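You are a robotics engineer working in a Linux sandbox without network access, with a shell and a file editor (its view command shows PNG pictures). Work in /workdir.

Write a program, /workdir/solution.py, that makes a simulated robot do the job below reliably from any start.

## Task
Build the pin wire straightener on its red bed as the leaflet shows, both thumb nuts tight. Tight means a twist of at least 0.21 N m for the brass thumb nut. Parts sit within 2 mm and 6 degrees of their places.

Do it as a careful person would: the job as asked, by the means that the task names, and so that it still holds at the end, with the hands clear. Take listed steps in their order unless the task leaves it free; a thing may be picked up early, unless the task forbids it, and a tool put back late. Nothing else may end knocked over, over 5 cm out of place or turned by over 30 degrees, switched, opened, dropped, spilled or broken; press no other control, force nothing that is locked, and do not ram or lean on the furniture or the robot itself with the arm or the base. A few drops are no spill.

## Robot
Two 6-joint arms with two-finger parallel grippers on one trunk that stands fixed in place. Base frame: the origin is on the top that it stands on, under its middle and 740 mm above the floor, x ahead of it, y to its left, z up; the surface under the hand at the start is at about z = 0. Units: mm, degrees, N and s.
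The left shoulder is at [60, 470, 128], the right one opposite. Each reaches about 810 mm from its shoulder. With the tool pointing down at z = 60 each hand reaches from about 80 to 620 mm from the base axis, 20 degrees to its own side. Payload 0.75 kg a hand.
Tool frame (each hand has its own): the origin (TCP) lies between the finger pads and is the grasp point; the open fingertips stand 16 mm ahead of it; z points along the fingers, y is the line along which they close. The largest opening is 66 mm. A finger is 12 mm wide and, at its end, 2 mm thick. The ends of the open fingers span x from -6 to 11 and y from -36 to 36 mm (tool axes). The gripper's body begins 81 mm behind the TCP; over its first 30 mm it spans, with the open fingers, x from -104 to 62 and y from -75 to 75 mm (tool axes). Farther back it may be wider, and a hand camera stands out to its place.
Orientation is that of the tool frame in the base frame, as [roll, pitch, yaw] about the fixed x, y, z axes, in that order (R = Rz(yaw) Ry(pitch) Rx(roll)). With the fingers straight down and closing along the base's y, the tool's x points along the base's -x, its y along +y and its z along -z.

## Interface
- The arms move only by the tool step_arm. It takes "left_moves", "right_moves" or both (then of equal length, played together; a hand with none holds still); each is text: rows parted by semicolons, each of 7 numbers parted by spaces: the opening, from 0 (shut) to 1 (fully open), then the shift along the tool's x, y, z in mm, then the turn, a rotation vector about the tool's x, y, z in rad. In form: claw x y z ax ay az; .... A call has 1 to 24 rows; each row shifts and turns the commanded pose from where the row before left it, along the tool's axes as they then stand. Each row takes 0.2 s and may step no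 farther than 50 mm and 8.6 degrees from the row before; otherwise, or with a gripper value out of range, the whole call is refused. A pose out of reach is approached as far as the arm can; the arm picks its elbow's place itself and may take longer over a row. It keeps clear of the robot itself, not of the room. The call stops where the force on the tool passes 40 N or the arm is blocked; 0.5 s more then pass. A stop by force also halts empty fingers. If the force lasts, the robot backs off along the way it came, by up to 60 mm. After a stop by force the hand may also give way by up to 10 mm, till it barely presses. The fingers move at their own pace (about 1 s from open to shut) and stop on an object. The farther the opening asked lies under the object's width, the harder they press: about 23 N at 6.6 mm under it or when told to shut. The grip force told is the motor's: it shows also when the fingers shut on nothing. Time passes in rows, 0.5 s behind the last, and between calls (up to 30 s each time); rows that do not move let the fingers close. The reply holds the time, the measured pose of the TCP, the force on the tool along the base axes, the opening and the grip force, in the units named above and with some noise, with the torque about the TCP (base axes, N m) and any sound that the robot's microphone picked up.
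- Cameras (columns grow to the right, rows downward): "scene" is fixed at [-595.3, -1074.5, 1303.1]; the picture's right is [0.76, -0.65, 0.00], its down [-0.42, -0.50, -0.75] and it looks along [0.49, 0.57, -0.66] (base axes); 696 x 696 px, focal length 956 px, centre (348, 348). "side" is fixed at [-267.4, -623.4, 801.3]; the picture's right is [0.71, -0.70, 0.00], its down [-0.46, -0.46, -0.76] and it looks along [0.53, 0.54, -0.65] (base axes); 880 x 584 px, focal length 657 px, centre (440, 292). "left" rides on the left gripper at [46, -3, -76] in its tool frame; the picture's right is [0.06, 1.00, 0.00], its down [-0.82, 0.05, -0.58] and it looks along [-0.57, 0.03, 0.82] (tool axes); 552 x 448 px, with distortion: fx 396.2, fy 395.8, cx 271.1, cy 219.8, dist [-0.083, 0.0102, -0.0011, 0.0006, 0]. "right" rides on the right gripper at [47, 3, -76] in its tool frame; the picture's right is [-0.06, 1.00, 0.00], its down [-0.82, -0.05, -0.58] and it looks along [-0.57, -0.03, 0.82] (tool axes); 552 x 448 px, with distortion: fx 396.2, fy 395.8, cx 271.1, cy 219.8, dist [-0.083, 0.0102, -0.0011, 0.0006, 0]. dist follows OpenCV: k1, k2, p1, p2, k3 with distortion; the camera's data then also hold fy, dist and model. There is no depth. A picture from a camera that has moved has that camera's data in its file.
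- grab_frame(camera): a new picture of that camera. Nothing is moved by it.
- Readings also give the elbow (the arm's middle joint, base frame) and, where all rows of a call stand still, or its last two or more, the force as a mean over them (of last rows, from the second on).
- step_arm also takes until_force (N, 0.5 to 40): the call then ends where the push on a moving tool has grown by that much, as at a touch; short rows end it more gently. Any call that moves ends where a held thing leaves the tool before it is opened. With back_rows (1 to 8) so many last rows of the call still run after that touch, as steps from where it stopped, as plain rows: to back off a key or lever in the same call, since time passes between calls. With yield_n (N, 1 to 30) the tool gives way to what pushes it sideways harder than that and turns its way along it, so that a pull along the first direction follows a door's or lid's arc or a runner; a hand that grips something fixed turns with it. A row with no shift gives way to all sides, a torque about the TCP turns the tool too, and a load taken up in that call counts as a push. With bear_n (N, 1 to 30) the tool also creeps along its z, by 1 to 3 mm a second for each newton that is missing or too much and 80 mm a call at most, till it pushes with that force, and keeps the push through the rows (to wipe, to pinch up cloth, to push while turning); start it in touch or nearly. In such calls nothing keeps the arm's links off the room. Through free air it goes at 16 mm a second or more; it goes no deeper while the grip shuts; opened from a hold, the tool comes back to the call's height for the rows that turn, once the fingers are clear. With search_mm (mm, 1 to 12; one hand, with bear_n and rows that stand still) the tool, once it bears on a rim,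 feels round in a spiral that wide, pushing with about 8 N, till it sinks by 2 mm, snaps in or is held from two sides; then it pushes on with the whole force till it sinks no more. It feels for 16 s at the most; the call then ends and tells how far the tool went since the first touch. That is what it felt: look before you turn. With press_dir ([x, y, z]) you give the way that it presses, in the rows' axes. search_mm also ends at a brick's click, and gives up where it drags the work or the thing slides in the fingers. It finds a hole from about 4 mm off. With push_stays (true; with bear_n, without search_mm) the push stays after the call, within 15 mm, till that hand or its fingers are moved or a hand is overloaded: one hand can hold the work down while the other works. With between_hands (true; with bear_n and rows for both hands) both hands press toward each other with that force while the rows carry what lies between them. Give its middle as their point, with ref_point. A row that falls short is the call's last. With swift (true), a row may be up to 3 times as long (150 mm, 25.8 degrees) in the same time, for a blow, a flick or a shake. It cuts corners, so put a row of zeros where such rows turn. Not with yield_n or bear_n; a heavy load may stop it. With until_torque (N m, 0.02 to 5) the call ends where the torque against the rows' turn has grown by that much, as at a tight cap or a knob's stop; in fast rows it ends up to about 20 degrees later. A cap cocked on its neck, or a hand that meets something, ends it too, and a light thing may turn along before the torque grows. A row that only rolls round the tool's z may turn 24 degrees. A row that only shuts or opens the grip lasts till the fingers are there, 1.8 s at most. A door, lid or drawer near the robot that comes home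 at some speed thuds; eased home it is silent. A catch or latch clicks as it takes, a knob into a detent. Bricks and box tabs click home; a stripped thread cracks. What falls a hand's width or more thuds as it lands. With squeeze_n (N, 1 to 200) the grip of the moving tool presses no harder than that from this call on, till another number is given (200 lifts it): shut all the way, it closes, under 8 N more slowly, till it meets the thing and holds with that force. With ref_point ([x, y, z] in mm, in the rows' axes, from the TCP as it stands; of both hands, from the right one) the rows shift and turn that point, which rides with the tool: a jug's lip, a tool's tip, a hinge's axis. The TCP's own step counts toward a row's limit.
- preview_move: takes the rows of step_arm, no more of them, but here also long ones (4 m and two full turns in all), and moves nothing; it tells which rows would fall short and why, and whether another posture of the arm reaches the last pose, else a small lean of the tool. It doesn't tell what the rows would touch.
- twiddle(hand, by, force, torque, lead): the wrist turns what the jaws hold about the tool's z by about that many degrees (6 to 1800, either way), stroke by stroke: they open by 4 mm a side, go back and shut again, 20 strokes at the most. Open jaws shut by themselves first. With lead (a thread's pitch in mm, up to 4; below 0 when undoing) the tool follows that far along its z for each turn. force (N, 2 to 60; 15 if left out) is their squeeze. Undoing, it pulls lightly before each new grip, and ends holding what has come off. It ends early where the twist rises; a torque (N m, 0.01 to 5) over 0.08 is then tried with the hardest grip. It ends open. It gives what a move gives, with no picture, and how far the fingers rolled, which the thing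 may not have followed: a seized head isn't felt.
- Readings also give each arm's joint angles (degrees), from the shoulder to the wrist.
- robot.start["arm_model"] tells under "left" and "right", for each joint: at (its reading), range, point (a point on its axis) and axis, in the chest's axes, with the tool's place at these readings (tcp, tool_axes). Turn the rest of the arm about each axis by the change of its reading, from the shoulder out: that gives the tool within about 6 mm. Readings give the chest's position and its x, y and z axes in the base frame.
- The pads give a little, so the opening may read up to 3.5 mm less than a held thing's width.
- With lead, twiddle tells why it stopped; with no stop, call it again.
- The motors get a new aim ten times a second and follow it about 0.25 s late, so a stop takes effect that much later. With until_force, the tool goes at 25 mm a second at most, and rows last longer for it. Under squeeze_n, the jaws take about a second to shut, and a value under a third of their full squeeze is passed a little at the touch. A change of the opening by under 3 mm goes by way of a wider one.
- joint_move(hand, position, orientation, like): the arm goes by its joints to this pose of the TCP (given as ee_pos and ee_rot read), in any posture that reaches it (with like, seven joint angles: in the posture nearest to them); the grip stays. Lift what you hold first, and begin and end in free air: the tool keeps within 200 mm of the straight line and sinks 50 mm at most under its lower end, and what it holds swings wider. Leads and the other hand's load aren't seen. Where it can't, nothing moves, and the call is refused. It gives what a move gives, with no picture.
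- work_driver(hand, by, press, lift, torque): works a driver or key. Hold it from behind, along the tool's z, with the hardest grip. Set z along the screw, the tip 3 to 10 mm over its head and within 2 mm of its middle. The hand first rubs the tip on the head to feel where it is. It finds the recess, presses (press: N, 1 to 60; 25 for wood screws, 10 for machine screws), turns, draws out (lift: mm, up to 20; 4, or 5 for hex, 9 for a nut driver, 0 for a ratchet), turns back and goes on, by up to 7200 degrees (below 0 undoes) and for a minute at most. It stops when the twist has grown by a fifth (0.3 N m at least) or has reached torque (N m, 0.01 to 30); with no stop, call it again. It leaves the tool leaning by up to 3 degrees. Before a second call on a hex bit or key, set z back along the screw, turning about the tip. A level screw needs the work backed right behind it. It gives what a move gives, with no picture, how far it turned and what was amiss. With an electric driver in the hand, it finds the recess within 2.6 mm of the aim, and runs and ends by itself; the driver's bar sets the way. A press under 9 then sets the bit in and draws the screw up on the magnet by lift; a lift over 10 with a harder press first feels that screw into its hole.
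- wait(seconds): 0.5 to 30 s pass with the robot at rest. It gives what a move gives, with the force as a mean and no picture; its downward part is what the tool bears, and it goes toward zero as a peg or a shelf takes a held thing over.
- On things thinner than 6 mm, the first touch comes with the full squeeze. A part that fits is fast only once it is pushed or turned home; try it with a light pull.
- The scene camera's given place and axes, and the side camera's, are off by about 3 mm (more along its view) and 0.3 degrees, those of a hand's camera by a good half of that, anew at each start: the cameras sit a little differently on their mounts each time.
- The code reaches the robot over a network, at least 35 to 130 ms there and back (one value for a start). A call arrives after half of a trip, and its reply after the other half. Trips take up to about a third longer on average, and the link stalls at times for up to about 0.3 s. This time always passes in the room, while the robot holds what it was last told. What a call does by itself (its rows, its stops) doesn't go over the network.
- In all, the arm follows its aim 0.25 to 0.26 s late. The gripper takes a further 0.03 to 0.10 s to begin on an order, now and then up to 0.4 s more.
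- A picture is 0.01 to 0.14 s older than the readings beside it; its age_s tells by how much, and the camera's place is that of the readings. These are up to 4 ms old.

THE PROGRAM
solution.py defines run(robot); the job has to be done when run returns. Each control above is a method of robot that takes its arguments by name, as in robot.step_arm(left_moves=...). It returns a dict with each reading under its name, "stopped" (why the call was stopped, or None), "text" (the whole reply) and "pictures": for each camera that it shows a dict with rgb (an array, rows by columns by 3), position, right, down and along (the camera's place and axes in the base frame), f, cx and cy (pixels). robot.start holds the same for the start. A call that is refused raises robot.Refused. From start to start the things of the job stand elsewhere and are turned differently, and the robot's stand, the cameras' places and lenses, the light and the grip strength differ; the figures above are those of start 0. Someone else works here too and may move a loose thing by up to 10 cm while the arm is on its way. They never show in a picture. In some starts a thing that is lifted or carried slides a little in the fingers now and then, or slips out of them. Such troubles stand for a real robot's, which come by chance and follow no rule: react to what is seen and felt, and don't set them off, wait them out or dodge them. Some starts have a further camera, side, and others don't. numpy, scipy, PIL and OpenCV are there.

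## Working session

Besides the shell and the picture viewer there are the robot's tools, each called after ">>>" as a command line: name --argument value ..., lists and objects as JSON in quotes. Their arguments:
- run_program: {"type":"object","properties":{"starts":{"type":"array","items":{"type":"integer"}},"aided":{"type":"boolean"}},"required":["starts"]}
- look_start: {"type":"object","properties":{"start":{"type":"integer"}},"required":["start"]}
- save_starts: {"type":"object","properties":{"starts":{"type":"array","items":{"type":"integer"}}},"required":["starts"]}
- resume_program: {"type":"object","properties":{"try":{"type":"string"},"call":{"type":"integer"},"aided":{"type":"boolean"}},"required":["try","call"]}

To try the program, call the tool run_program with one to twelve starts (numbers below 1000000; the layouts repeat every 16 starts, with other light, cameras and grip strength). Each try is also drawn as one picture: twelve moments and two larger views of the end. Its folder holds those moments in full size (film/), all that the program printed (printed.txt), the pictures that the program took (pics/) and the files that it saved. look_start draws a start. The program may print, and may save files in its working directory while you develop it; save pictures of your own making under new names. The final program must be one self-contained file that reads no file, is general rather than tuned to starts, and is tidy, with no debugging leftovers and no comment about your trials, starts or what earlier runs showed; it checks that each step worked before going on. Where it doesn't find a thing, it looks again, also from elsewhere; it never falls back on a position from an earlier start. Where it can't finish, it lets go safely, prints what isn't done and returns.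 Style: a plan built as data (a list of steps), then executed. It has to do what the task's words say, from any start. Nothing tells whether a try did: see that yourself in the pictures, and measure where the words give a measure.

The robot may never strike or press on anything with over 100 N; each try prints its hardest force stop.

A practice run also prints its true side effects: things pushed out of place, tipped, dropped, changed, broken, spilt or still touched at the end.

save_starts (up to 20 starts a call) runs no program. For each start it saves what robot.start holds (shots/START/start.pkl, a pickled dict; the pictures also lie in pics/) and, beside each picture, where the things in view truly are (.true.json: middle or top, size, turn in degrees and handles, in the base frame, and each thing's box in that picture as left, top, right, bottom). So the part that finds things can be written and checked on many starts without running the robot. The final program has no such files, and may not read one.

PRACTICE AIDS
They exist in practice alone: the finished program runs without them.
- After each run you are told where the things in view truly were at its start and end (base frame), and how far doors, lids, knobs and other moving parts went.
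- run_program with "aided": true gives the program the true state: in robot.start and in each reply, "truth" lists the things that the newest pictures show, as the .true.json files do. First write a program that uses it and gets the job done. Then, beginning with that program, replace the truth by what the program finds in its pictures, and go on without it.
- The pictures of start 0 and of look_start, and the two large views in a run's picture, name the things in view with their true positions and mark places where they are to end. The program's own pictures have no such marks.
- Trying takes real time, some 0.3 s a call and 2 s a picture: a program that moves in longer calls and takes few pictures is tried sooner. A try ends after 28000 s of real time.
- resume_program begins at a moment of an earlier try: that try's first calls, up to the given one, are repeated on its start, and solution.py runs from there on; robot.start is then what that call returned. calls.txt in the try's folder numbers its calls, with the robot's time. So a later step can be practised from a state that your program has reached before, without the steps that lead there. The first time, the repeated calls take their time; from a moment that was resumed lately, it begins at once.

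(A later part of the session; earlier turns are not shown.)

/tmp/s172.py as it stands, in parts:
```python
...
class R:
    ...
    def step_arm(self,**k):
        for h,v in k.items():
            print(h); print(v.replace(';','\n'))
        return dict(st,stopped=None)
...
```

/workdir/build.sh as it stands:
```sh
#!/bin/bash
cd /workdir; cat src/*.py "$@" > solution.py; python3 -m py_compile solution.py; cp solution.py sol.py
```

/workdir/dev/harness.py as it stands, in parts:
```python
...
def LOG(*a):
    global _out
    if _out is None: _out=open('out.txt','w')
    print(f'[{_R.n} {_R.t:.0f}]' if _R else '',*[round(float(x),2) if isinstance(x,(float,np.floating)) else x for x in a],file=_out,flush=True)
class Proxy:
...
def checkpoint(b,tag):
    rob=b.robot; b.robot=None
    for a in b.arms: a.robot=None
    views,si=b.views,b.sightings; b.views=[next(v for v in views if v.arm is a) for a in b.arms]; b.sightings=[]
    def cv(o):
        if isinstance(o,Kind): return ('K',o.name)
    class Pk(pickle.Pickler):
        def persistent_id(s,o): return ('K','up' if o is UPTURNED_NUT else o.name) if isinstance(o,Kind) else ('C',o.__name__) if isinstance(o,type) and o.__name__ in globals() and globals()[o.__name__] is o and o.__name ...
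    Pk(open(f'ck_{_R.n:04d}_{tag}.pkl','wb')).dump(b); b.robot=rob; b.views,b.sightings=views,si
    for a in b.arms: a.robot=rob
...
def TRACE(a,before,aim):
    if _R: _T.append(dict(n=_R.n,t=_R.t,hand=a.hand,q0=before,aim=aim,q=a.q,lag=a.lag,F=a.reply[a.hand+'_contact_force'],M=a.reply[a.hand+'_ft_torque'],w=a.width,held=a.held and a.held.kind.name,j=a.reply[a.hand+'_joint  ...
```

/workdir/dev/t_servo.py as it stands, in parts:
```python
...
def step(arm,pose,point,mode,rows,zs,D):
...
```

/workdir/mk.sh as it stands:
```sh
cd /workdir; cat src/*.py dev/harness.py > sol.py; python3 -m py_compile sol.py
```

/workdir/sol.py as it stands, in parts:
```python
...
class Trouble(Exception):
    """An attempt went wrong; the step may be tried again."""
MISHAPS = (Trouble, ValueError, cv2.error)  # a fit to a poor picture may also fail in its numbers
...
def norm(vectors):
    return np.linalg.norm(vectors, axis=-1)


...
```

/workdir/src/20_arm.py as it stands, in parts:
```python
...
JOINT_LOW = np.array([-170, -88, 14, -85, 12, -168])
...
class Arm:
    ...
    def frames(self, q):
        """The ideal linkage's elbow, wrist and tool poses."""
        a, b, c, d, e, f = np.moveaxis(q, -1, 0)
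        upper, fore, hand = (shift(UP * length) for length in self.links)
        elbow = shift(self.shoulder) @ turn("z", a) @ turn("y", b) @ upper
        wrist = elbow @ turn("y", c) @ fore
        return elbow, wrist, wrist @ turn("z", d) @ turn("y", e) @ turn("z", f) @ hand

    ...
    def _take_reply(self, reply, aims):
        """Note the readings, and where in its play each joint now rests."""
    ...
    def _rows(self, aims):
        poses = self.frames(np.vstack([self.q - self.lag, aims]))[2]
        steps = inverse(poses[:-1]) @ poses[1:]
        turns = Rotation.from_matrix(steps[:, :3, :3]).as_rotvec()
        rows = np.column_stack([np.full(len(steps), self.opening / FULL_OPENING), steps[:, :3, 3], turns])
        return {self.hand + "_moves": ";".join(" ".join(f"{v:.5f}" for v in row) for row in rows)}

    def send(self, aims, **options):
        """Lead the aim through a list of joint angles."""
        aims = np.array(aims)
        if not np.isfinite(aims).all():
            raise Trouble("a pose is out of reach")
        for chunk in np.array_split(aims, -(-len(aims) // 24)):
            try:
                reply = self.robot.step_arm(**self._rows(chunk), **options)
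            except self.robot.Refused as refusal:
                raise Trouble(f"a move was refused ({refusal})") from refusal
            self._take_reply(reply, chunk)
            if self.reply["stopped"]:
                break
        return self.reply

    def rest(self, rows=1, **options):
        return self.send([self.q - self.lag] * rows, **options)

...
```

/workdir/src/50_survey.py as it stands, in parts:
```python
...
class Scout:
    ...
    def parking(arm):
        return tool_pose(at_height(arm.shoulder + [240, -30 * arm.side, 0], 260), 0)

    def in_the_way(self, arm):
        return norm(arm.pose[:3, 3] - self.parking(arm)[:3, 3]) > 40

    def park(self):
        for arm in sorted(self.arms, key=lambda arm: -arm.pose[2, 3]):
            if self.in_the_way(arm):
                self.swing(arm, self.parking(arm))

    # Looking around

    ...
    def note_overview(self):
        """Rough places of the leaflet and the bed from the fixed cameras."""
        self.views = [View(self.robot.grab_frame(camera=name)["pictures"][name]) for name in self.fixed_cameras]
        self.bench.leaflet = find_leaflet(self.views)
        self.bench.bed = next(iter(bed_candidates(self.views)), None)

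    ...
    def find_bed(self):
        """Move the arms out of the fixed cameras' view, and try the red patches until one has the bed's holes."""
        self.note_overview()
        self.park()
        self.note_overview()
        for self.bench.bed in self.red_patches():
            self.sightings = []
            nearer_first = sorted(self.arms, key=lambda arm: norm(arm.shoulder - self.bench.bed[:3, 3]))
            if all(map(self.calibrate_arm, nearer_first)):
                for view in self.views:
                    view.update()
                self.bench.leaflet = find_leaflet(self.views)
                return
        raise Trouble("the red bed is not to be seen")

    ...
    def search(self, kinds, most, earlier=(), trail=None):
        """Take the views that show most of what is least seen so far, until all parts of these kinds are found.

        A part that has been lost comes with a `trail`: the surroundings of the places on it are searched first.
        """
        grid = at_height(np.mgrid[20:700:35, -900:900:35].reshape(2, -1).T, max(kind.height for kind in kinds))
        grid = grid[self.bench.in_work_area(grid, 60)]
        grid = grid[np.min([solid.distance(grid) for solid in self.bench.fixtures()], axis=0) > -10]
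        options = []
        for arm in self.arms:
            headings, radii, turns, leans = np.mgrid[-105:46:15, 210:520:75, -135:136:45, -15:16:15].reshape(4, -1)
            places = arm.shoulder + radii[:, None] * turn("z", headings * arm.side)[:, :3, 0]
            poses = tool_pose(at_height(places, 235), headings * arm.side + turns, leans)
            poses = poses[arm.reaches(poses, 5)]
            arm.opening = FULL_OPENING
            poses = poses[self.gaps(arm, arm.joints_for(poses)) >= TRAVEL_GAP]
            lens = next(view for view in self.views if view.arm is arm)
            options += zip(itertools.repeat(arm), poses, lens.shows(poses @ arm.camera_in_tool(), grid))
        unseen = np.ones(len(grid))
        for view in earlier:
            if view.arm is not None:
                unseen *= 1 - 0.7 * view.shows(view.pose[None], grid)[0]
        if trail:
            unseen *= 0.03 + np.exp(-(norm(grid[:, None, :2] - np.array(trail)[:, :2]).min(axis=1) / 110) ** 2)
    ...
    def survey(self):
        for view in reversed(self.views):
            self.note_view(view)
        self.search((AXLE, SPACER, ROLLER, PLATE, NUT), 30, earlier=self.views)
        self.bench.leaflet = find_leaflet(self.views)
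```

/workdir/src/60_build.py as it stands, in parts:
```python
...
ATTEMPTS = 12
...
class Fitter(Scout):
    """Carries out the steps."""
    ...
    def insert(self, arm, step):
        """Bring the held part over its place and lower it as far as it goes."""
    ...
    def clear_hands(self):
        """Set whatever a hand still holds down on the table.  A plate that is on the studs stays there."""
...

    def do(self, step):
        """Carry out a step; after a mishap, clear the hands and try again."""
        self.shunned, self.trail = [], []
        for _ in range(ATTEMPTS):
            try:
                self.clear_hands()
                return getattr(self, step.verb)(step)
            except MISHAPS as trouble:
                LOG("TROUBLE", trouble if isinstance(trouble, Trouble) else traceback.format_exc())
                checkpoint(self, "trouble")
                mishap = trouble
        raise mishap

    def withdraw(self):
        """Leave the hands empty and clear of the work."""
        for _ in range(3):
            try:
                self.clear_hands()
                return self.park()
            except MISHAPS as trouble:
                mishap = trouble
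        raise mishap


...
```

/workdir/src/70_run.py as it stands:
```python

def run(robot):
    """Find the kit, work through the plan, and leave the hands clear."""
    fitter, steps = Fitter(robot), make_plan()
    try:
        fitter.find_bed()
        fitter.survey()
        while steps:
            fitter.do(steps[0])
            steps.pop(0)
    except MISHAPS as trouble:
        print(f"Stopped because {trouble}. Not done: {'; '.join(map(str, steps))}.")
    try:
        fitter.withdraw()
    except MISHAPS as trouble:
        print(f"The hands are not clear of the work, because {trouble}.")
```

```bash
cd /workdir && python3 - <<'E'
import re
def sub(path, old, new):
    s=open(path).read(); assert s.count(old)==1,(path,old); open(path,'w').write(s.replace(old,new))
sub('src/20_arm.py','''    def send(self, aims, **options):
        """Lead the aim through a list of joint angles."""
        aims = np.array(aims)
        if not np.isfinite(aims).all():
            raise Trouble("a pose is out of reach")
        for chunk in np.array_split(aims, -(-len(aims) // 24)):
            try:
                reply = self.robot.step_arm(**self._rows(chunk), **options)
            except self.robot.Refused as refusal:
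                raise Trouble(f"a move was refused ({refusal})") from refusal
            self._take_reply(reply, chunk)
            if self.reply["stopped"]:
                break
        return self.reply
''','''    def _order(self, control, aims, **arguments):
        try:
            self._take_reply(control(**arguments), aims)
        except self.robot.Refused as refusal:
            raise Trouble(f"a move was refused ({refusal})") from refusal

    def send(self, aims, **options):
        """Lead the aim through a list of joint angles."""
        aims = np.array(aims)
        if not np.isfinite(aims).all():
            raise Trouble("a pose is out of reach")
        for chunk in np.array_split(aims, -(-len(aims) // 24)):
            self._order(self.robot.step_arm, chunk, **self._rows(chunk), **options)
            if self.reply["stopped"]:
                break
        return self.reply

    def bend(self):
        """Bend a stretched arm by its joints, since a step of the tool might turn the elbow the wrong way."""
        change = np.array([0, -15, 30, 0, -15, 0])
        pose = self.frames(self.q + change)[2]
        self._order(self.robot.joint_move, [self.q + change], hand=self.hand, position=pose[:3, 3].tolist(),
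                    orientation=Rotation.from_matrix(pose[:3, :3]).as_euler("xyz", degrees=True).tolist(),
                    like=(np.insert(change, 2, 0) + self.reply[self.hand + "_joint angles"]).tolist())
''')
sub('src/50_survey.py','''        for arm in sorted(self.arms, key=lambda arm: -arm.pose[2, 3]):
            if self.in_the_way(arm):
''','''        for arm in sorted(self.arms, key=lambda arm: -arm.pose[2, 3]):
            if arm.q[2] < JOINT_LOW[2]:
                arm.bend()
            if self.in_the_way(arm):
''')
sub('src/60_build.py','''    def do(self, step):
        """Carry out a step; after a mishap, clear the hands and try again."""
        self.shunned, self.trail = [], []
        for _ in range(ATTEMPTS):
            try:
                self.clear_hands()
                return getattr(self, step.verb)(step)
            except MISHAPS as trouble:
                LOG("TROUBLE", trouble if isinstance(trouble, Trouble) else traceback.format_exc())
                checkpoint(self, "trouble")
                mishap = trouble
        raise mishap

    def withdraw(self):
        """Leave the hands empty and clear of the work."""
        for _ in range(3):
            try:
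                self.clear_hands()
                return self.park()
            except MISHAPS as trouble:
                mishap = trouble
        raise mishap
''','''    # Trying again

    def attempt(self, action, *arguments, tries=3):
        """Carry out an action that begins with empty hands; after a mishap, clear them and try again."""
        for _ in range(tries):
            try:
                self.clear_hands()
                return action(*arguments)
            except MISHAPS as trouble:
                LOG("TROUBLE", trouble if isinstance(trouble, Trouble) else traceback.format_exc())
                checkpoint(self, "trouble")
                mishap = trouble
        raise mishap

    def do(self, step):
        self.shunned, self.trail = [], []
        self.attempt(getattr(self, step.verb), step, tries=ATTEMPTS)
''')
sub('src/70_run.py','''        fitter.find_bed()
        fitter.survey()
''','''        fitter.attempt(fitter.find_bed)
        fitter.attempt(fitter.survey)
''')
sub('src/70_run.py','fitter.withdraw()','fitter.attempt(fitter.park)')
sub('dev/harness.py','b.views=[next(v for v in views if v.arm is a) for a in b.arms]','b.views=[v for v in (next((v for v in views if v.arm is a),None) for a in b.arms) if v]')
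E
cat > dev/t_park.py <<'E'

_T=[]
def TRACE(a,before,aim):
    print(a.hand,before,aim,a.q,a.lag,a.reply[a.hand+'_joint angles'],a.reply['stopped'],a.reply['text'].split('\n')[0][:200])
def run(robot):
    global _R
    _R=robot=Proxy(robot)
    f=Fitter(robot); f.note_overview(); f.park()
    for a in f.arms: print(a.hand,(a.pose-f.parking(a))[:3,3])
E
./build.sh dev/harness.py dev/t_park.py; cat dev/strip.py
```

```text
"""src/*.py without the development calls -> clean.py"""
import glob,re,ast,builtins
text=''.join(open(f).read() for f in sorted(glob.glob('/workdir/src/*.py')))
lines=[l for l in text.split('\n') if not re.match(r'\s*(LOG|keep_view|checkpoint|TRACE)\(',l)]
text=re.sub(r'\n{4,}','\n\n\n','\n'.join(lines)).rstrip()+'\n'
open('/workdir/clean.py','w').write(text)
tree=ast.parse(text)
print(len(text.split('\n')),'lines; over 120:',sum(len(l)>120 for l in text.split('\n')),'max',max(map(len,text.split('\n'))))
# undefined and unused names
top=set(dir(builtins))
for n in tree.body:
    if isinstance(n,(ast.FunctionDef,ast.ClassDef)): top.add(n.name)
    elif isinstance(n,(ast.Import,ast.ImportFrom)): top|={a.asname or a.name for a in n.names}
    else: top|={m.id for m in ast.walk(n) if isinstance(m,ast.Name) and isinstance(m.ctx,ast.Store)}
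funcs=[n for n in tree.body if isinstance(n,ast.FunctionDef)]+[m for n in tree.body if isinstance(n,ast.ClassDef) for m in n.body if isinstance(m,ast.FunctionDef)]
for f in funcs:
    st={m.id for m in ast.walk(f) if isinstance(m,ast.Name) and isinstance(m.ctx,ast.Store)}|{m.name for m in ast.walk(f) if isinstance(m,ast.ExceptHandler) and m.name}|{m.name for m in ast.walk(f) if isinstance(m,ast.FunctionDef) and m is not f}
    ar={m.arg for m in ast.walk(f) if isinstance(m,ast.arg)}
    ld={m.id for m in ast.walk(f) if isinstance(m,ast.Name) and isinstance(m.ctx,ast.Load)}
    if ld-st-ar-top: print('undefined',f.name,ld-st-ar-top)
    if (st|ar)-ld-{'_','self'}: print('unused',f.name,(st|ar)-ld-{'_','self'})
used={m.id for m in ast.walk(tree) if isinstance(m,ast.Name) and isinstance(m.ctx,ast.Load)}|{m.attr for m in ast.walk(tree) if isinstance(m,ast.Attribute) and isinstance(m.ctx,ast.Load)}
print('unused top',sorted((top-set(dir(builtins))|{f.name for f in funcs}|{m.attr for m in ast.walk(tree) if isinstance(m,ast.Attribute) and isinstance(m.ctx,ast.Store)})-used-{'__init__','__str__'}))
```

>>> run_program --starts '[172,19,20,1011]'

```text
start 172: the program crashed; ended at 6 s after 5 calls; force stops 0; side effects: none; picture: runs/037_start172/film.png
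truly, at the start (base frame, mm): roller axle middle [380.0, 324.0, 34.0], turned -90.0 degrees; brass spacer middle [262.0, -32.0, 5.0], turned 92.0 degrees; grooved roller middle [197.0, -222.0, 9.0], turned 115.0 degrees; roller axle middle [380.0, 282.0, 34.0], turned -90.0 degrees; brass spacer middle [313.0, 229.0, 5.0], turned 98.0 degrees; grooved roller middle [281.0, -473.0, 9.0], turned 29.0 degrees; roller axle middle [380.0, 240.0, 34.0], turned -90.0 degrees; brass spacer middle [401.0, -46.0, 5.0], turned 164.0 degrees; grooved roller middle [493.0, -411.0, 9.0], turned 42.0 degrees; roller axle middle [380.0, 198.0, 34.0], turned -90.0 degrees; brass spacer middle [425.0, 104.0, 5.0], turned 119.0 degrees; grooved roller middle [31.0, -326.0, 9.0], turned 56.0 degrees; roller axle middle [380.0, 156.0, 34.0], turned -90.0 degrees; brass spacer middle [450.0, -70.0, 5.0], turned 64.0 degrees; grooved roller middle [166.0, -360.0, 9.0], turned -127.0 degrees; black bridge plate middle [400.0, -330.0, 21.0], turned -90.0 degrees
truly, at the end (base frame, mm): roller axle middle [380.0, 324.0, 34.0], turned -90.0 degrees; brass spacer middle [262.0, -32.0, 5.0], turned 92.0 degrees; grooved roller middle [197.0, -222.0, 9.0], turned 115.0 degrees; roller axle middle [380.0, 282.0, 34.0], turned -90.0 degrees; brass spacer middle [313.0, 229.0, 5.0], turned 98.0 degrees; grooved roller middle [281.0, -473.0, 9.0], turned 29.0 degrees; roller axle middle [380.0, 240.0, 34.0], turned -90.0 degrees; brass spacer middle [401.0, -46.0, 5.0], turned 164.0 degrees; grooved roller middle [493.0, -411.0, 9.0], turned 42.0 degrees; roller axle middle [380.0, 198.0, 34.0], turned -90.0 degrees; brass spacer middle [425.0, 104.0, 5.0], turned 119.0 degrees; grooved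 roller middle [31.0, -326.0, 9.0], turned 56.0 degrees; roller axle middle [380.0, 156.0, 34.0], turned -90.0 degrees; brass spacer middle [450.0, -70.0, 5.0], turned 64.0 degrees; grooved roller middle [166.0, -360.0, 9.0], turned -127.0 degrees; black bridge plate middle [400.0, -330.0, 21.0], turned -90.0 degrees
left [-34.28  16.61  70.34   0.1   93.97 -34.07] [ -6.98 -12.09  95.22  -0.06  96.22  -6.93] [ -7.05 -11.6   95.29  -0.16  95.99  -6.97] [-0.15  1.45 -0.55  0.2  -0.25 -0.2 ] [7.0, -22.8, 0.0, 106.3, 0.2, 96.2, 7.0] None time: 2.5
right [ 55.97  57.67   4.25  -0.05 119.39  55.74] [ 55.97  42.67  34.25  -0.05 104.39  55.74] [ 55.97  60.07   5.11   0.08 120.92  55.66] [ 0.    1.45 -0.55  0.13  0.25 -0.08] [56.0, 53.4, 0.0, 7.4, 0.1, 125.4, 55.6] None time: 3.9
right [ 55.97  60.07   5.11   0.08 120.92  55.66] [  6.98 -12.1   95.22  -0.15  95.74   6.93] [ 40.14  59.36   4.15   1.28 121.19  40.78] [ 0.15  1.45 -0.55  0.2   0.25  0.2 ] [40.1, 50.5, 0.0, 10.7, 1.4, 123.5, 40.9] stopped in row 10 (right hand): the arm was blocked; the commanded pose is now the measured one time: 6.4
Traceback (most recent call last):
  File "solution.py", line 2339, in run
    f=Fitter(robot); f.note_overview(); f.park()
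                                        ~~~~~~^^
  File "solution.py", line 1434, in park
    self.swing(arm, self.parking(arm))
    ~~~~~~~~~~^^^^^^^^^^^^^^^^^^^^^^^^
  File "solution.py", line 1420, in swing
    raise Trouble(f"the arm was {stopped}")
<run_path>.Trouble: the arm was stopped in row 10 (right hand): the arm was blocked; the commanded pose is now the measured one

start 19: the program ran to its end; ended at 7 s after 5 calls; force stops 0; side effects: none; picture: runs/037_start19/film.png
truly, at the start (base frame, mm): roller axle middle [380.0, 324.0, 34.0], turned -90.0 degrees; brass spacer middle [410.0, -46.0, 5.0], turned 67.0 degrees; grooved roller middle [247.0, -90.0, 9.0], turned 65.0 degrees; roller axle middle [380.0, 282.0, 34.0], turned -90.0 degrees; brass spacer middle [323.0, 200.0, 5.0], turned -126.0 degrees; grooved roller middle [129.0, -172.0, 9.0], turned -170.0 degrees; roller axle middle [380.0, 240.0, 34.0], turned -90.0 degrees; brass spacer middle [238.0, 303.0, 5.0], turned 29.0 degrees; grooved roller middle [421.0, -102.0, 9.0], turned 57.0 degrees; roller axle middle [380.0, 198.0, 34.0], turned -90.0 degrees; brass spacer middle [263.0, 53.0, 5.0], turned -25.0 degrees; grooved roller middle [541.0, -357.0, 9.0], turned -178.0 degrees; roller axle middle [380.0, 156.0, 34.0], turned -90.0 degrees; brass spacer middle [103.0, 225.0, 5.0], turned -165.0 degrees; grooved roller middle [62.0, -295.0, 9.0], turned -96.0 degrees; black bridge plate middle [400.0, -330.0, 21.0], turned -90.0 degrees
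truly, at the end (base frame, mm): roller axle middle [380.0, 324.0, 34.0], turned -90.0 degrees; brass spacer middle [410.0, -46.0, 5.0], turned 67.0 degrees; grooved roller middle [247.0, -90.0, 9.0], turned 65.0 degrees; roller axle middle [380.0, 282.0, 34.0], turned -90.0 degrees; brass spacer middle [323.0, 200.0, 5.0], turned -126.0 degrees; grooved roller middle [129.0, -172.0, 9.0], turned -170.0 degrees; roller axle middle [380.0, 240.0, 34.0], turned -90.0 degrees; brass spacer middle [238.0, 303.0, 5.0], turned 29.0 degrees; grooved roller middle [421.0, -102.0, 9.0], turned 57.0 degrees; roller axle middle [380.0, 198.0, 34.0], turned -90.0 degrees; brass spacer middle [263.0, 53.0, 5.0], turned -25.0 degrees; grooved roller middle [541.0, -357.0, 9.0], turned -178.0 degrees; roller axle middle [380.0, 156.0, 34.0], turned -90.0 degrees; brass spacer middle [103.0, 225.0, 5.0], turned -165.0 degrees; grooved roller middle [62.0, -295.0, 9.0], turned -96.0 degrees; black bridge plate middle [400.0, -330.0, 21.0], turned -90.0 degrees
left [-49.05   9.1   66.71   0.02 104.97 -48.94] [ -6.98 -12.1   95.27  -0.01  95.67  -6.93] [ -7.36 -11.41  95.44  -0.15  95.54  -7.28] [-0.15  1.45 -0.55 -0.14  0.25 -0.2 ] [7.4, -22.7, 0.0, 106.5, 0.1, 95.8, 7.2] None time: 2.5
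right [ 63.76  59.38   0.     0.05 121.43  63.59] [ 63.76  44.38  30.     0.05 106.43  63.59] [ 63.78  46.33  29.93   0.05 106.56  63.56] [ 0.01  1.45 -0.55 -0.    0.25 -0.03] [63.8, 35.1, 0.0, 41.3, 0.1, 106.4, 63.6] None time: 3.8
right [ 63.78  46.33  29.93   0.05 106.56  63.56] [  6.98 -12.09  95.26  -0.03  95.68   6.93] [  6.23 -11.36  94.93   0.64  95.86   6.39] [ 0.15  1.45 -0.55  0.2   0.25  0.2 ] [6.4, -22.7, 0.0, 106.4, 0.6, 95.7, 6.5] None time: 7.2
left [-2.71 -1.18 -0.57]
right [-1.87 -1.77  1.92]

start 20: the program ran to its end; ended at 7 s after 5 calls; force stops 0; side effects: none; picture: runs/037_start20/film.png
truly, at the start (base frame, mm): roller axle middle [380.0, 374.0, 34.0], turned -90.0 degrees; brass spacer middle [262.0, 135.0, 5.0], turned 112.0 degrees; grooved roller middle [336.0, -408.0, 9.0], turned -85.0 degrees; roller axle middle [380.0, 332.0, 34.0], turned -90.0 degrees; brass spacer middle [115.0, 186.0, 5.0], turned -49.0 degrees; grooved roller middle [241.0, -200.0, 9.0], turned -64.0 degrees; roller axle middle [380.0, 290.0, 34.0], turned -90.0 degrees; brass spacer middle [226.0, 221.0, 5.0], turned -137.0 degrees; grooved roller middle [112.0, -79.0, 9.0], turned -153.0 degrees; roller axle middle [380.0, 248.0, 34.0], turned -90.0 degrees; brass spacer middle [337.0, 230.0, 5.0], turned 16.0 degrees; grooved roller middle [249.0, 25.0, 9.0], turned 130.0 degrees; roller axle middle [380.0, 206.0, 34.0], turned -90.0 degrees; brass spacer middle [306.0, 291.0, 5.0], turned -134.0 degrees; grooved roller middle [314.0, -173.0, 9.0], turned 2.0 degrees; black bridge plate middle [400.0, -280.0, 21.0], turned -90.0 degrees
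truly, at the end (base frame, mm): roller axle middle [380.0, 374.0, 34.0], turned -90.0 degrees; brass spacer middle [262.0, 135.0, 5.0], turned 112.0 degrees; grooved roller middle [336.0, -408.0, 9.0], turned -85.0 degrees; roller axle middle [380.0, 332.0, 34.0], turned -90.0 degrees; brass spacer middle [115.0, 186.0, 5.0], turned -49.0 degrees; grooved roller middle [241.0, -200.0, 9.0], turned -64.0 degrees; roller axle middle [380.0, 290.0, 34.0], turned -90.0 degrees; brass spacer middle [226.0, 221.0, 5.0], turned -137.0 degrees; grooved roller middle [112.0, -79.0, 9.0], turned -153.0 degrees; roller axle middle [380.0, 248.0, 34.0], turned -90.0 degrees; brass spacer middle [337.0, 230.0, 5.0], turned 16.0 degrees; grooved roller middle [249.0, 25.0, 9.0], turned 130.0 degrees; roller axle middle [380.0, 206.0, 34.0], turned -90.0 degrees; brass spacer middle [306.0, 291.0, 5.0], turned -134.0 degrees; grooved roller middle [314.0, -173.0, 9.0], turned 2.0 degrees; black bridge plate middle [400.0, -280.0, 21.0], turned -90.0 degrees
left [-10.46  -3.25  83.84  -0.05 100.22 -10.37] [ -6.98 -12.09  95.2    0.03  95.73  -6.93] [ -7.09 -11.17  95.05  -0.08  95.91  -6.9 ] [-0.15  1.45 -0.55 -0.1   0.25 -0.2 ] [7.3, -22.4, 0.0, 106.2, 0.1, 96.1, 7.1] None time: 2.0
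right [ 63.69  59.43   0.     0.05 121.6   63.52] [ 63.69  44.43  30.     0.05 106.6   63.52] [ 63.74  46.73  29.44  -0.05 107.05  63.39] [ 0.05  1.45 -0.55 -0.1   0.25 -0.12] [63.8, 35.1, 0.0, 41.4, 0.0, 106.6, 63.4] None time: 3.3
right [ 63.74  46.73  29.44  -0.05 107.05  63.39] [  6.98 -12.09  95.2    0.11  95.73   6.93] [  6.09 -11.24  94.77   0.94  95.76   6.18] [ 0.15  1.45 -0.55 -0.2   0.25  0.2 ] [6.0, -22.6, 0.0, 106.2, 1.0, 95.7, 6.0] None time: 6.8
left [-2.11  0.15  0.16]
right [-0.8  -1.24  1.95]

start 1011: the program ran to its end; ended at 7 s after 5 calls; force stops 0; side effects: none; picture: runs/037_start1011/film.png
truly, at the start (base frame, mm): roller axle middle [380.0, 324.0, 34.0], turned -90.0 degrees; brass spacer middle [410.0, -46.0, 5.0], turned 67.0 degrees; grooved roller middle [247.0, -90.0, 9.0], turned 65.0 degrees; roller axle middle [380.0, 282.0, 34.0], turned -90.0 degrees; brass spacer middle [323.0, 200.0, 5.0], turned -126.0 degrees; grooved roller middle [129.0, -172.0, 9.0], turned -170.0 degrees; roller axle middle [380.0, 240.0, 34.0], turned -90.0 degrees; brass spacer middle [238.0, 303.0, 5.0], turned 29.0 degrees; grooved roller middle [421.0, -102.0, 9.0], turned 57.0 degrees; roller axle middle [380.0, 198.0, 34.0], turned -90.0 degrees; brass spacer middle [263.0, 53.0, 5.0], turned -25.0 degrees; grooved roller middle [541.0, -357.0, 9.0], turned -178.0 degrees; roller axle middle [380.0, 156.0, 34.0], turned -90.0 degrees; brass spacer middle [103.0, 225.0, 5.0], turned -165.0 degrees; grooved roller middle [62.0, -295.0, 9.0], turned -96.0 degrees; black bridge plate middle [400.0, -330.0, 21.0], turned -90.0 degrees
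truly, at the end (base frame, mm): roller axle middle [380.0, 324.0, 34.0], turned -90.0 degrees; brass spacer middle [410.0, -46.0, 5.0], turned 67.0 degrees; grooved roller middle [247.0, -90.0, 9.0], turned 65.0 degrees; roller axle middle [380.0, 282.0, 34.0], turned -90.0 degrees; brass spacer middle [323.0, 200.0, 5.0], turned -126.0 degrees; grooved roller middle [129.0, -172.0, 9.0], turned -170.0 degrees; roller axle middle [380.0, 240.0, 34.0], turned -90.0 degrees; brass spacer middle [238.0, 303.0, 5.0], turned 29.0 degrees; grooved roller middle [421.0, -102.0, 9.0], turned 57.0 degrees; roller axle middle [380.0, 198.0, 34.0], turned -90.0 degrees; brass spacer middle [263.0, 53.0, 5.0], turned -25.0 degrees; grooved roller middle [541.0, -357.0, 9.0], turned -178.0 degrees; roller axle middle [380.0, 156.0, 34.0], turned -90.0 degrees; brass spacer middle [103.0, 225.0, 5.0], turned -165.0 degrees; grooved roller middle [62.0, -295.0, 9.0], turned -96.0 degrees; black bridge plate middle [400.0, -330.0, 21.0], turned -90.0 degrees
left [-11.2   11.    70.27   0.16  99.47 -10.97] [ -6.98 -12.08  95.21  -0.08  95.72  -6.93] [ -7.54 -11.37  95.19   0.18  95.6   -7.32] [-0.15  1.45 -0.55  0.2   0.25 -0.2 ] [7.6, -22.6, 0.0, 106.3, -0.1, 95.7, 7.3] None time: 1.9
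right [ 63.75  57.21   4.2    0.05 119.39  63.58] [ 63.75  42.21  34.2    0.05 104.39  63.58] [ 63.69  44.51  33.56   0.01 104.84  63.66] [-0.07  1.45 -0.55 -0.04  0.25  0.08] [63.7, 33.1, 0.0, 45.3, 0.0, 104.6, 63.6] None time: 3.3
right [ 63.69  44.51  33.56   0.01 104.84  63.66] [  6.98 -12.09  95.2    0.03  95.74   6.93] [  6.4  -11.55  95.08   1.03  95.75   6.3 ] [ 0.15  1.45 -0.55  0.2   0.25  0.2 ] [6.3, -22.8, 0.0, 106.4, 1.0, 95.7, 6.2] None time: 6.7
left [-2.07 -0.86  0.35]
right [-2.57  0.23  1.62]
```

```bash
cd /workdir && cat > dev/t_park2.py <<'E'

_T=[]
def TRACE(a,before,aim):
    print(a.hand,a.q,a.reply[a.hand+'_joint angles'],a.reply['stopped'],a.reply[a.hand+'_contact_force'],a.reply['text'].split('\n')[0][:200])
def run(robot):
    global _R
    _R=robot=Proxy(robot)
    f=Fitter(robot); a=f.arms[1]
    _,w,t=a.frames(a.q); out=(w[:3,3]-a.shoulder); out=out/norm(out)@t[:3,:3]
    rows=lambda ds:';'.join('1 %.3f %.3f %.3f 0 0 0'%tuple(out*d) for d in ds)
    for ds in ([-20,-20],[1,-21,-20],[3,-23,-20],[10,-10,-20,-20],[30,-30,-20,-20],[10,0,0,-10,-2,-5,-10,-20],[-2,12,-10,-20,-20]):
        r=robot.preview_move(right_moves=rows(ds)); print(ds,r['text'][:400].replace('\n',' | '))
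    pose=f.parking(a)
    r=robot.joint_move(hand='right',position=pose[:3,3].tolist(),orientation=Rotation.from_matrix(pose[:3,:3]).as_euler('xyz',degrees=True).tolist(),like=[7,-22,0,106,0,96,7])
    print(r['text'][:1500].replace('\n',' | '))
E
./build.sh dev/harness.py dev/t_park2.py
```

```text
(no output)
```

>>> run_program --starts '[172]' --aided true

```text
start 172: the program ran to its end; ended at 3 s after 8 calls; force stops 0; side effects: none; picture: runs/038_start172/film.png
truly, at the start (base frame, mm): roller axle middle [380.0, 324.0, 34.0], turned -90.0 degrees; brass spacer middle [262.0, -32.0, 5.0], turned 92.0 degrees; grooved roller middle [197.0, -222.0, 9.0], turned 115.0 degrees; roller axle middle [380.0, 282.0, 34.0], turned -90.0 degrees; brass spacer middle [313.0, 229.0, 5.0], turned 98.0 degrees; grooved roller middle [281.0, -473.0, 9.0], turned 29.0 degrees; roller axle middle [380.0, 240.0, 34.0], turned -90.0 degrees; brass spacer middle [401.0, -46.0, 5.0], turned 164.0 degrees; grooved roller middle [493.0, -411.0, 9.0], turned 42.0 degrees; roller axle middle [380.0, 198.0, 34.0], turned -90.0 degrees; brass spacer middle [425.0, 104.0, 5.0], turned 119.0 degrees; grooved roller middle [31.0, -326.0, 9.0], turned 56.0 degrees; roller axle middle [380.0, 156.0, 34.0], turned -90.0 degrees; brass spacer middle [450.0, -70.0, 5.0], turned 64.0 degrees; grooved roller middle [166.0, -360.0, 9.0], turned -127.0 degrees; black bridge plate middle [400.0, -330.0, 21.0], turned -90.0 degrees
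truly, at the end (base frame, mm): roller axle middle [380.0, 324.0, 34.0], turned -90.0 degrees; brass spacer middle [262.0, -32.0, 5.0], turned 92.0 degrees; grooved roller middle [197.0, -222.0, 9.0], turned 115.0 degrees; roller axle middle [380.0, 282.0, 34.0], turned -90.0 degrees; brass spacer middle [313.0, 229.0, 5.0], turned 98.0 degrees; grooved roller middle [281.0, -473.0, 9.0], turned 29.0 degrees; roller axle middle [380.0, 240.0, 34.0], turned -90.0 degrees; brass spacer middle [401.0, -46.0, 5.0], turned 164.0 degrees; grooved roller middle [493.0, -411.0, 9.0], turned 42.0 degrees; roller axle middle [380.0, 198.0, 34.0], turned -90.0 degrees; brass spacer middle [425.0, 104.0, 5.0], turned 119.0 degrees; grooved roller middle [31.0, -326.0, 9.0], turned 56.0 degrees; roller axle middle [380.0, 156.0, 34.0], turned -90.0 degrees; brass spacer middle [450.0, -70.0, 5.0], turned 64.0 degrees; grooved roller middle [166.0, -360.0, 9.0], turned -127.0 degrees; black bridge plate middle [400.0, -330.0, 21.0], turned -90.0 degrees
[-20, -20] every row is in reach
[1, -21, -20] every row is in reach
[3, -23, -20] every row is in reach
[10, -10, -20, -20] right hand would fall short: row 1 (row 1: the arm is stretched; short by 10.0 mm and 0.0 degrees; another posture of the arm reaches the last pose)
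[30, -30, -20, -20] right hand would fall short: row 1 (row 1: the arm is stretched; short by 30.0 mm and 0.0 degrees; another posture of the arm reaches the last pose)
[10, 0, 0, -10, -2, -5, -10, -20] right hand would fall short: row 1 (row 1: the arm is stretched; short by 10.0 mm and 0.0 degrees; another posture of the arm reaches the last pose)
[-2, 12, -10, -20, -20] right hand would fall short: row 2 (row 2: joint 5 at its end (1 is at the shoulder); short by 10.0 mm and 0.0 degrees; another posture of the arm reaches the last pose)
time: 3.0 | left_ee_pos: [377.1, 254.1, 238.2] | left_ee_rot: [179.5, -0.7, 179.8] | left_contact_force: [0.1, -0.2, 0.5] | left_ft_torque: [0.04, 0.0, 0.04] | left_grip_width: 65.9 | left_finger_force: 0.0 | left_joint angles: [34.2, 5.3, 0.0, 81.5, 0.0, 94.1, 34.0] | left_elbow: [130.1, 422.2, 421.2] | right_ee_pos: [302.5, -439.2, 258.0] | right_ee_rot: [180.0, -0.7, -179.9] | right_contact_force: [2.7, 1.0, 2.1] | right_ft_torque: [-0.01, 0.05, -0.01] | right_grip_width: 65.9 | right_finger_force: 0.1 | right_joint angles: [7.1, -20.9, 0.0, 105.5, 0.1, 96.2, 7.0] | right_elbow: [5.9, -476.2, 426.8] | chest position: [0.0, 0.1, 127.9] | chest axes: [[1.0, 0.0, 0.0], [0.0, 1.0, 0.0], [0.0, 0.0, 1.0]]
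```

```bash
cd /workdir && cat > dev/t_park2.py <<'E'

_T=[]
def TRACE(a,before,aim): pass
def run(robot):
    global _R
    _R=robot=Proxy(robot)
    f=Fitter(robot); a=f.arms[1]
    J=lambda:(a.reply['right_joint angles'][1::2],a.reply['stopped'] and a.reply['stopped'][:60],a.reply['time'])
    def rad(ds):
        _,w,t=a.frames(a.q); out=(w[:3,3]-a.shoulder); out=out/norm(out)@t[:3,:3]
        a._take_reply(robot.step_arm(right_moves=';'.join('1 %.3f %.3f %.3f 0 0 0'%tuple(out*d) for d in ds)),[a.q])
    def jm(q):
        pose=a.frames(np.array(q,float))[2]
        try: a._take_reply(robot.joint_move(hand='right',position=pose[:3,3].tolist(),orientation=Rotation.from_matrix(pose[:3,:3]).as_euler('xyz',degrees=True).tolist(),like=[q[0],q[1]-11.2,0,q[2]+11.2,q[3],q[4],q[5]]),[a.q])
        except robot.Refused as e: print('refused',str(e)[:100])
    rad([-0.3,-0.3,-0.3]); print('in',J())
    rad([-40]); print('A',J())
    k=0
    for i in range(14):
        b=[60,66,63][i%3]; y=[50,35][i%2]
        jm([y,b-10,20,0,170-b,y]); rad([4,4,4,2]); s1=J(); rad([-1]*(7 if i%2 else 2)); s2=J()
        print(i,s1,s2)
        if s2[0][1]<10.9:
            k+=1
            if k%2: jm([7,-11,95,0,96,7]); print('   B',J())
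            else: rad([-40]); print('   A',J())
    jm([7,-11,95,0,96,7]); print(J())
E
./build.sh dev/harness.py dev/t_park2.py
```

```text
(no output)
```

>>> run_program --starts '[172]' --aided true

```text
start 172: the program ran to its end; ended at 61 s after 46 calls; force stops 0; side effects: none; picture: runs/039_start172/film.png
truly, at the start (base frame, mm): roller axle middle [380.0, 324.0, 34.0], turned -90.0 degrees; brass spacer middle [262.0, -32.0, 5.0], turned 92.0 degrees; grooved roller middle [197.0, -222.0, 9.0], turned 115.0 degrees; roller axle middle [380.0, 282.0, 34.0], turned -90.0 degrees; brass spacer middle [313.0, 229.0, 5.0], turned 98.0 degrees; grooved roller middle [281.0, -473.0, 9.0], turned 29.0 degrees; roller axle middle [380.0, 240.0, 34.0], turned -90.0 degrees; brass spacer middle [401.0, -46.0, 5.0], turned 164.0 degrees; grooved roller middle [493.0, -411.0, 9.0], turned 42.0 degrees; roller axle middle [380.0, 198.0, 34.0], turned -90.0 degrees; brass spacer middle [425.0, 104.0, 5.0], turned 119.0 degrees; grooved roller middle [31.0, -326.0, 9.0], turned 56.0 degrees; roller axle middle [380.0, 156.0, 34.0], turned -90.0 degrees; brass spacer middle [450.0, -70.0, 5.0], turned 64.0 degrees; grooved roller middle [166.0, -360.0, 9.0], turned -127.0 degrees; black bridge plate middle [400.0, -330.0, 21.0], turned -90.0 degrees
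truly, at the end (base frame, mm): roller axle middle [380.0, 324.0, 34.0], turned -90.0 degrees; brass spacer middle [262.0, -32.0, 5.0], turned 92.0 degrees; grooved roller middle [197.0, -222.0, 9.0], turned 115.0 degrees; roller axle middle [380.0, 282.0, 34.0], turned -90.0 degrees; brass spacer middle [313.0, 229.0, 5.0], turned 98.0 degrees; grooved roller middle [281.0, -473.0, 9.0], turned 29.0 degrees; roller axle middle [380.0, 240.0, 34.0], turned -90.0 degrees; brass spacer middle [401.0, -46.0, 5.0], turned 164.0 degrees; grooved roller middle [493.0, -411.0, 9.0], turned 42.0 degrees; roller axle middle [380.0, 198.0, 34.0], turned -90.0 degrees; brass spacer middle [425.0, 104.0, 5.0], turned 119.0 degrees; grooved roller middle [31.0, -326.0, 9.0], turned 56.0 degrees; roller axle middle [380.0, 156.0, 34.0], turned -90.0 degrees; brass spacer middle [450.0, -70.0, 5.0], turned 64.0 degrees; grooved roller middle [166.0, -360.0, 9.0], turned -127.0 degrees; black bridge plate middle [400.0, -330.0, 21.0], turned -90.0 degrees
in ([51.9, 8.5, 124.8], None, 1.2)
A ([51.9, 8.5, 124.8], None, 1.9)
0 ([52.7, 10.1, 122.2], None, 4.6) ([52.6, 10.2, 122.1], None, 5.5)
   B ([-21.3, 105.9, 96.2], None, 8.2)
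1 ([53.9, 14.5, 112.8], None, 11.8) ([48.5, 28.3, 105.8], None, 13.7)
2 ([50.6, 14.3, 115.2], None, 15.9) ([49.5, 20.8, 112.7], None, 16.9)
3 ([48.1, 14.0, 118.9], None, 19.3) ([42.3, 28.6, 111.5], None, 21.2)
4 ([53.7, 14.0, 112.5], None, 23.4) ([51.6, 22.2, 108.9], None, 24.4)
5 ([51.0, 14.1, 115.8], None, 26.6) ([45.2, 29.0, 108.3], None, 28.5)
6 ([47.3, 14.6, 118.2], None, 30.9) ([47.6, 15.0, 118.5], None, 31.9)
7 ([53.4, 14.4, 112.2], None, 34.2) ([50.7, 24.9, 107.8], None, 36.2)
8 ([51.0, 14.3, 115.7], None, 38.6) ([51.1, 14.0, 116.0], None, 39.5)
9 ([47.8, 14.6, 118.4], None, 41.8) ([42.3, 28.6, 111.5], None, 43.8)
10 ([54.1, 14.0, 112.9], None, 45.9) ([52.5, 20.1, 109.9], None, 46.9)
11 ([50.6, 14.0, 115.5], None, 49.1) ([45.2, 28.9, 108.4], None, 51.0)
12 ([47.7, 14.5, 118.5], None, 53.5) ([49.5, 14.4, 118.9], None, 54.5)
13 ([53.4, 14.4, 112.3], None, 56.9) ([50.2, 26.0, 107.3], None, 58.8)
([-21.4, 106.2, 96.3], None, 61.2)
```

```bash
cd /workdir && python3 - <<'E'
def sub(path, old, new):
    s=open(path).read(); assert s.count(old)==1,(path,old); open(path,'w').write(s.replace(old,new))
s=open('src/20_arm.py').read()
i=s.index('    def bend(self):'); j=s.index('    def rest(self')
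s=s[:i]+'''    def fold(self):
        """Draw a stretched arm in by its joints, since steps of the tool may bend the elbow the wrong way."""
        goal = np.array([self.q[0], -10, 95, 0, 95, self.q[5]])
        pose = self.frames(goal)[2]
        self._order(self.robot.joint_move, [goal], hand=self.hand, position=pose[:3, 3].tolist(),
                    orientation=Rotation.from_matrix(pose[:3, :3]).as_euler("xyz", degrees=True).tolist(),
                    like=(np.insert(goal - self.q, 2, 0) + self.reply[self.hand + "_joint angles"]).tolist())

'''+s[j:]
open('src/20_arm.py','w').write(s)
sub('src/50_survey.py','''            if arm.q[2] < JOINT_LOW[2]:
                arm.bend()
''','')
sub('src/50_survey.py','''        self.note_overview()
        self.park()
        self.note_overview()
''','''        for arm in self.arms:
            if arm.q[2] < JOINT_LOW[2]:
                arm.fold()
        self.note_overview()
        self.park()
        self.note_overview()
''')
E
cat > dev/t_park.py <<'E'

_T=[]
def TRACE(a,before,aim):
    print(a.hand,a.q,a.lag,a.reply[a.hand+'_joint angles'],a.reply['stopped'],a.reply['text'].split('\n')[0][:200])
def run(robot):
    global _R
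    _R=robot=Proxy(robot)
    f=Fitter(robot); f.red_patches=lambda:[]
    try: f.find_bed()
    except Trouble as t: print(t)
    for a in f.arms: print(a.hand,(a.pose-f.parking(a))[:3,3])
E
./build.sh dev/harness.py dev/t_park.py
```

```text
(no output)
```

>>> run_program --starts '[172,19]' --aided true

```text
start 172: the program ran to its end; ended at 9 s after 5 calls; force stops 0; side effects: none; picture: runs/040_start172/film.png
truly, at the start (base frame, mm): roller axle middle [380.0, 324.0, 34.0], turned -90.0 degrees; brass spacer middle [262.0, -32.0, 5.0], turned 92.0 degrees; grooved roller middle [197.0, -222.0, 9.0], turned 115.0 degrees; roller axle middle [380.0, 282.0, 34.0], turned -90.0 degrees; brass spacer middle [313.0, 229.0, 5.0], turned 98.0 degrees; grooved roller middle [281.0, -473.0, 9.0], turned 29.0 degrees; roller axle middle [380.0, 240.0, 34.0], turned -90.0 degrees; brass spacer middle [401.0, -46.0, 5.0], turned 164.0 degrees; grooved roller middle [493.0, -411.0, 9.0], turned 42.0 degrees; roller axle middle [380.0, 198.0, 34.0], turned -90.0 degrees; brass spacer middle [425.0, 104.0, 5.0], turned 119.0 degrees; grooved roller middle [31.0, -326.0, 9.0], turned 56.0 degrees; roller axle middle [380.0, 156.0, 34.0], turned -90.0 degrees; brass spacer middle [450.0, -70.0, 5.0], turned 64.0 degrees; grooved roller middle [166.0, -360.0, 9.0], turned -127.0 degrees; black bridge plate middle [400.0, -330.0, 21.0], turned -90.0 degrees
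truly, at the end (base frame, mm): roller axle middle [380.0, 324.0, 34.0], turned -90.0 degrees; brass spacer middle [262.0, -32.0, 5.0], turned 92.0 degrees; grooved roller middle [197.0, -222.0, 9.0], turned 115.0 degrees; roller axle middle [380.0, 282.0, 34.0], turned -90.0 degrees; brass spacer middle [313.0, 229.0, 5.0], turned 98.0 degrees; grooved roller middle [281.0, -473.0, 9.0], turned 29.0 degrees; roller axle middle [380.0, 240.0, 34.0], turned -90.0 degrees; brass spacer middle [401.0, -46.0, 5.0], turned 164.0 degrees; grooved roller middle [493.0, -411.0, 9.0], turned 42.0 degrees; roller axle middle [380.0, 198.0, 34.0], turned -90.0 degrees; brass spacer middle [425.0, 104.0, 5.0], turned 119.0 degrees; grooved roller middle [31.0, -326.0, 9.0], turned 56.0 degrees; roller axle middle [380.0, 156.0, 34.0], turned -90.0 degrees; brass spacer middle [450.0, -70.0, 5.0], turned 64.0 degrees; black bridge plate middle [400.0, -330.0, 21.0], turned -90.0 degrees; brass thumb nut middle [144.0, 267.0, 9.0], turned 80.0 degrees
right [ 55.98  57.1    5.36  -0.13 120.73  55.67] [ 0.01  1.45 -0.55 -0.13  0.25 -0.07] [56.0, 50.3, 0.0, 7.7, -0.1, 125.2, 55.6] None time: 2.7
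left [ -6.93 -11.59  95.26  -0.16  96.01  -6.95] [-0.15  1.45 -0.55  0.2  -0.25 -0.2 ] [6.9, -22.8, 0.0, 106.3, 0.2, 96.2, 6.9] None time: 5.2
right [ 51.23  57.16   3.94   0.1  121.52  51.45] [ 0.15  1.45 -0.55 -0.2   0.25  0.2 ] [51.2, 49.0, 0.0, 9.2, 0.1, 124.5, 51.4] stopped in row 14 (right hand): the arm was blocked; the commanded pose is now the measured one time: 9.0
the arm was stopped in row 14 (right hand): the arm was blocked; the commanded pose is now the measured one
left [-3.97  0.74  0.87]
right [ 79.43 368.2  -20.79]

start 19: the program ran to its end; ended at 8 s after 7 calls; force stops 0; side effects: none; picture: runs/040_start19/film.png
truly, at the start (base frame, mm): roller axle middle [380.0, 324.0, 34.0], turned -90.0 degrees; brass spacer middle [410.0, -46.0, 5.0], turned 67.0 degrees; grooved roller middle [247.0, -90.0, 9.0], turned 65.0 degrees; roller axle middle [380.0, 282.0, 34.0], turned -90.0 degrees; brass spacer middle [323.0, 200.0, 5.0], turned -126.0 degrees; grooved roller middle [129.0, -172.0, 9.0], turned -170.0 degrees; roller axle middle [380.0, 240.0, 34.0], turned -90.0 degrees; brass spacer middle [238.0, 303.0, 5.0], turned 29.0 degrees; grooved roller middle [421.0, -102.0, 9.0], turned 57.0 degrees; roller axle middle [380.0, 198.0, 34.0], turned -90.0 degrees; brass spacer middle [263.0, 53.0, 5.0], turned -25.0 degrees; grooved roller middle [541.0, -357.0, 9.0], turned -178.0 degrees; roller axle middle [380.0, 156.0, 34.0], turned -90.0 degrees; brass spacer middle [103.0, 225.0, 5.0], turned -165.0 degrees; grooved roller middle [62.0, -295.0, 9.0], turned -96.0 degrees; black bridge plate middle [400.0, -330.0, 21.0], turned -90.0 degrees
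truly, at the end (base frame, mm): roller axle middle [380.0, 324.0, 34.0], turned -90.0 degrees; brass spacer middle [410.0, -46.0, 5.0], turned 67.0 degrees; grooved roller middle [247.0, -90.0, 9.0], turned 65.0 degrees; roller axle middle [380.0, 282.0, 34.0], turned -90.0 degrees; brass spacer middle [323.0, 200.0, 5.0], turned -126.0 degrees; grooved roller middle [129.0, -172.0, 9.0], turned -170.0 degrees; roller axle middle [380.0, 240.0, 34.0], turned -90.0 degrees; brass spacer middle [238.0, 303.0, 5.0], turned 29.0 degrees; grooved roller middle [421.0, -102.0, 9.0], turned 57.0 degrees; roller axle middle [380.0, 198.0, 34.0], turned -90.0 degrees; brass spacer middle [263.0, 53.0, 5.0], turned -25.0 degrees; grooved roller middle [541.0, -357.0, 9.0], turned -178.0 degrees; roller axle middle [380.0, 156.0, 34.0], turned -90.0 degrees; brass spacer middle [103.0, 225.0, 5.0], turned -165.0 degrees; grooved roller middle [62.0, -295.0, 9.0], turned -96.0 degrees; black bridge plate middle [400.0, -330.0, 21.0], turned -90.0 degrees
right [63.69 -9.09 94.76  0.04 95.36 63.39] [-0.07  1.45 -0.55  0.04  0.25 -0.2 ] [63.7, -20.4, 0.0, 106.2, 0.1, 95.2, 63.4] None time: 2.6
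left [ -7.45 -11.32  95.22  -0.16  95.78  -7.56] [-0.15  1.45 -0.55 -0.15  0.25 -0.2 ] [7.4, -22.6, 0.0, 106.2, 0.1, 96.0, 7.5] None time: 5.2
right [  7.89 -10.71  94.88  -0.26  96.17   7.77] [ 0.15  1.45 -0.23  0.2  -0.25  0.2 ] [8.0, -22.0, 0.0, 106.4, -0.2, 96.0, 7.8] None time: 7.5
the red bed is not to be seen
left [-2.71 -1.58  0.23]
right [-1.77  2.13 -0.58]
```

```bash
cd /workdir && cat > dev/t_park2.py <<'E'

_T=[]
def TRACE(a,before,aim): pass
def run(robot):
    global _R
    _R=robot=Proxy(robot)
    f=Fitter(robot); a=f.arms[1]
    J=lambda:(a.reply['right_joint angles'][0],a.reply['right_joint angles'][3],a.reply['right_joint angles'][5],bool(a.reply['stopped']),a.reply['time'])
    def jm(q):
        pose=a.frames(np.array(q,float))[2]
        try: a._take_reply(robot.joint_move(hand='right',position=pose[:3,3].tolist(),orientation=Rotation.from_matrix(pose[:3,:3]).as_euler('xyz',degrees=True).tolist(),like=[q[0],q[1]-11.2,0,q[2]+11.2,q[3],q[4],q[5]]),[a.q])
        except robot.Refused as e: LOG('refused',str(e)[:200])
    rng=np.random.default_rng(1)
    exits=[[7,-11,95,0,96,7],[30,-11,95,0,96,30],[7,40,30,0,100,7],[50,-11,95,0,96,-40],[50,-11,95,0,60,50],[50,-11,95,0,96,50]]
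    k=0
    for i in range(40):
        if J()[1]<11:
            b=J(); jm(exits[k%6]); LOG('EXIT',k%6,b,J()); k+=1
        if J()[1]>11:
            jm([7,40,30,0,100,7]); c=-rng.uniform(3,8.5); y=rng.uniform(40,55); jm([y,59-c/2,c,0,119-c/2,y]); LOG('   back',round(c,1),J())
    jm(exits[0])
E
./build.sh dev/harness.py dev/t_park2.py
```

```text
(no output)
```

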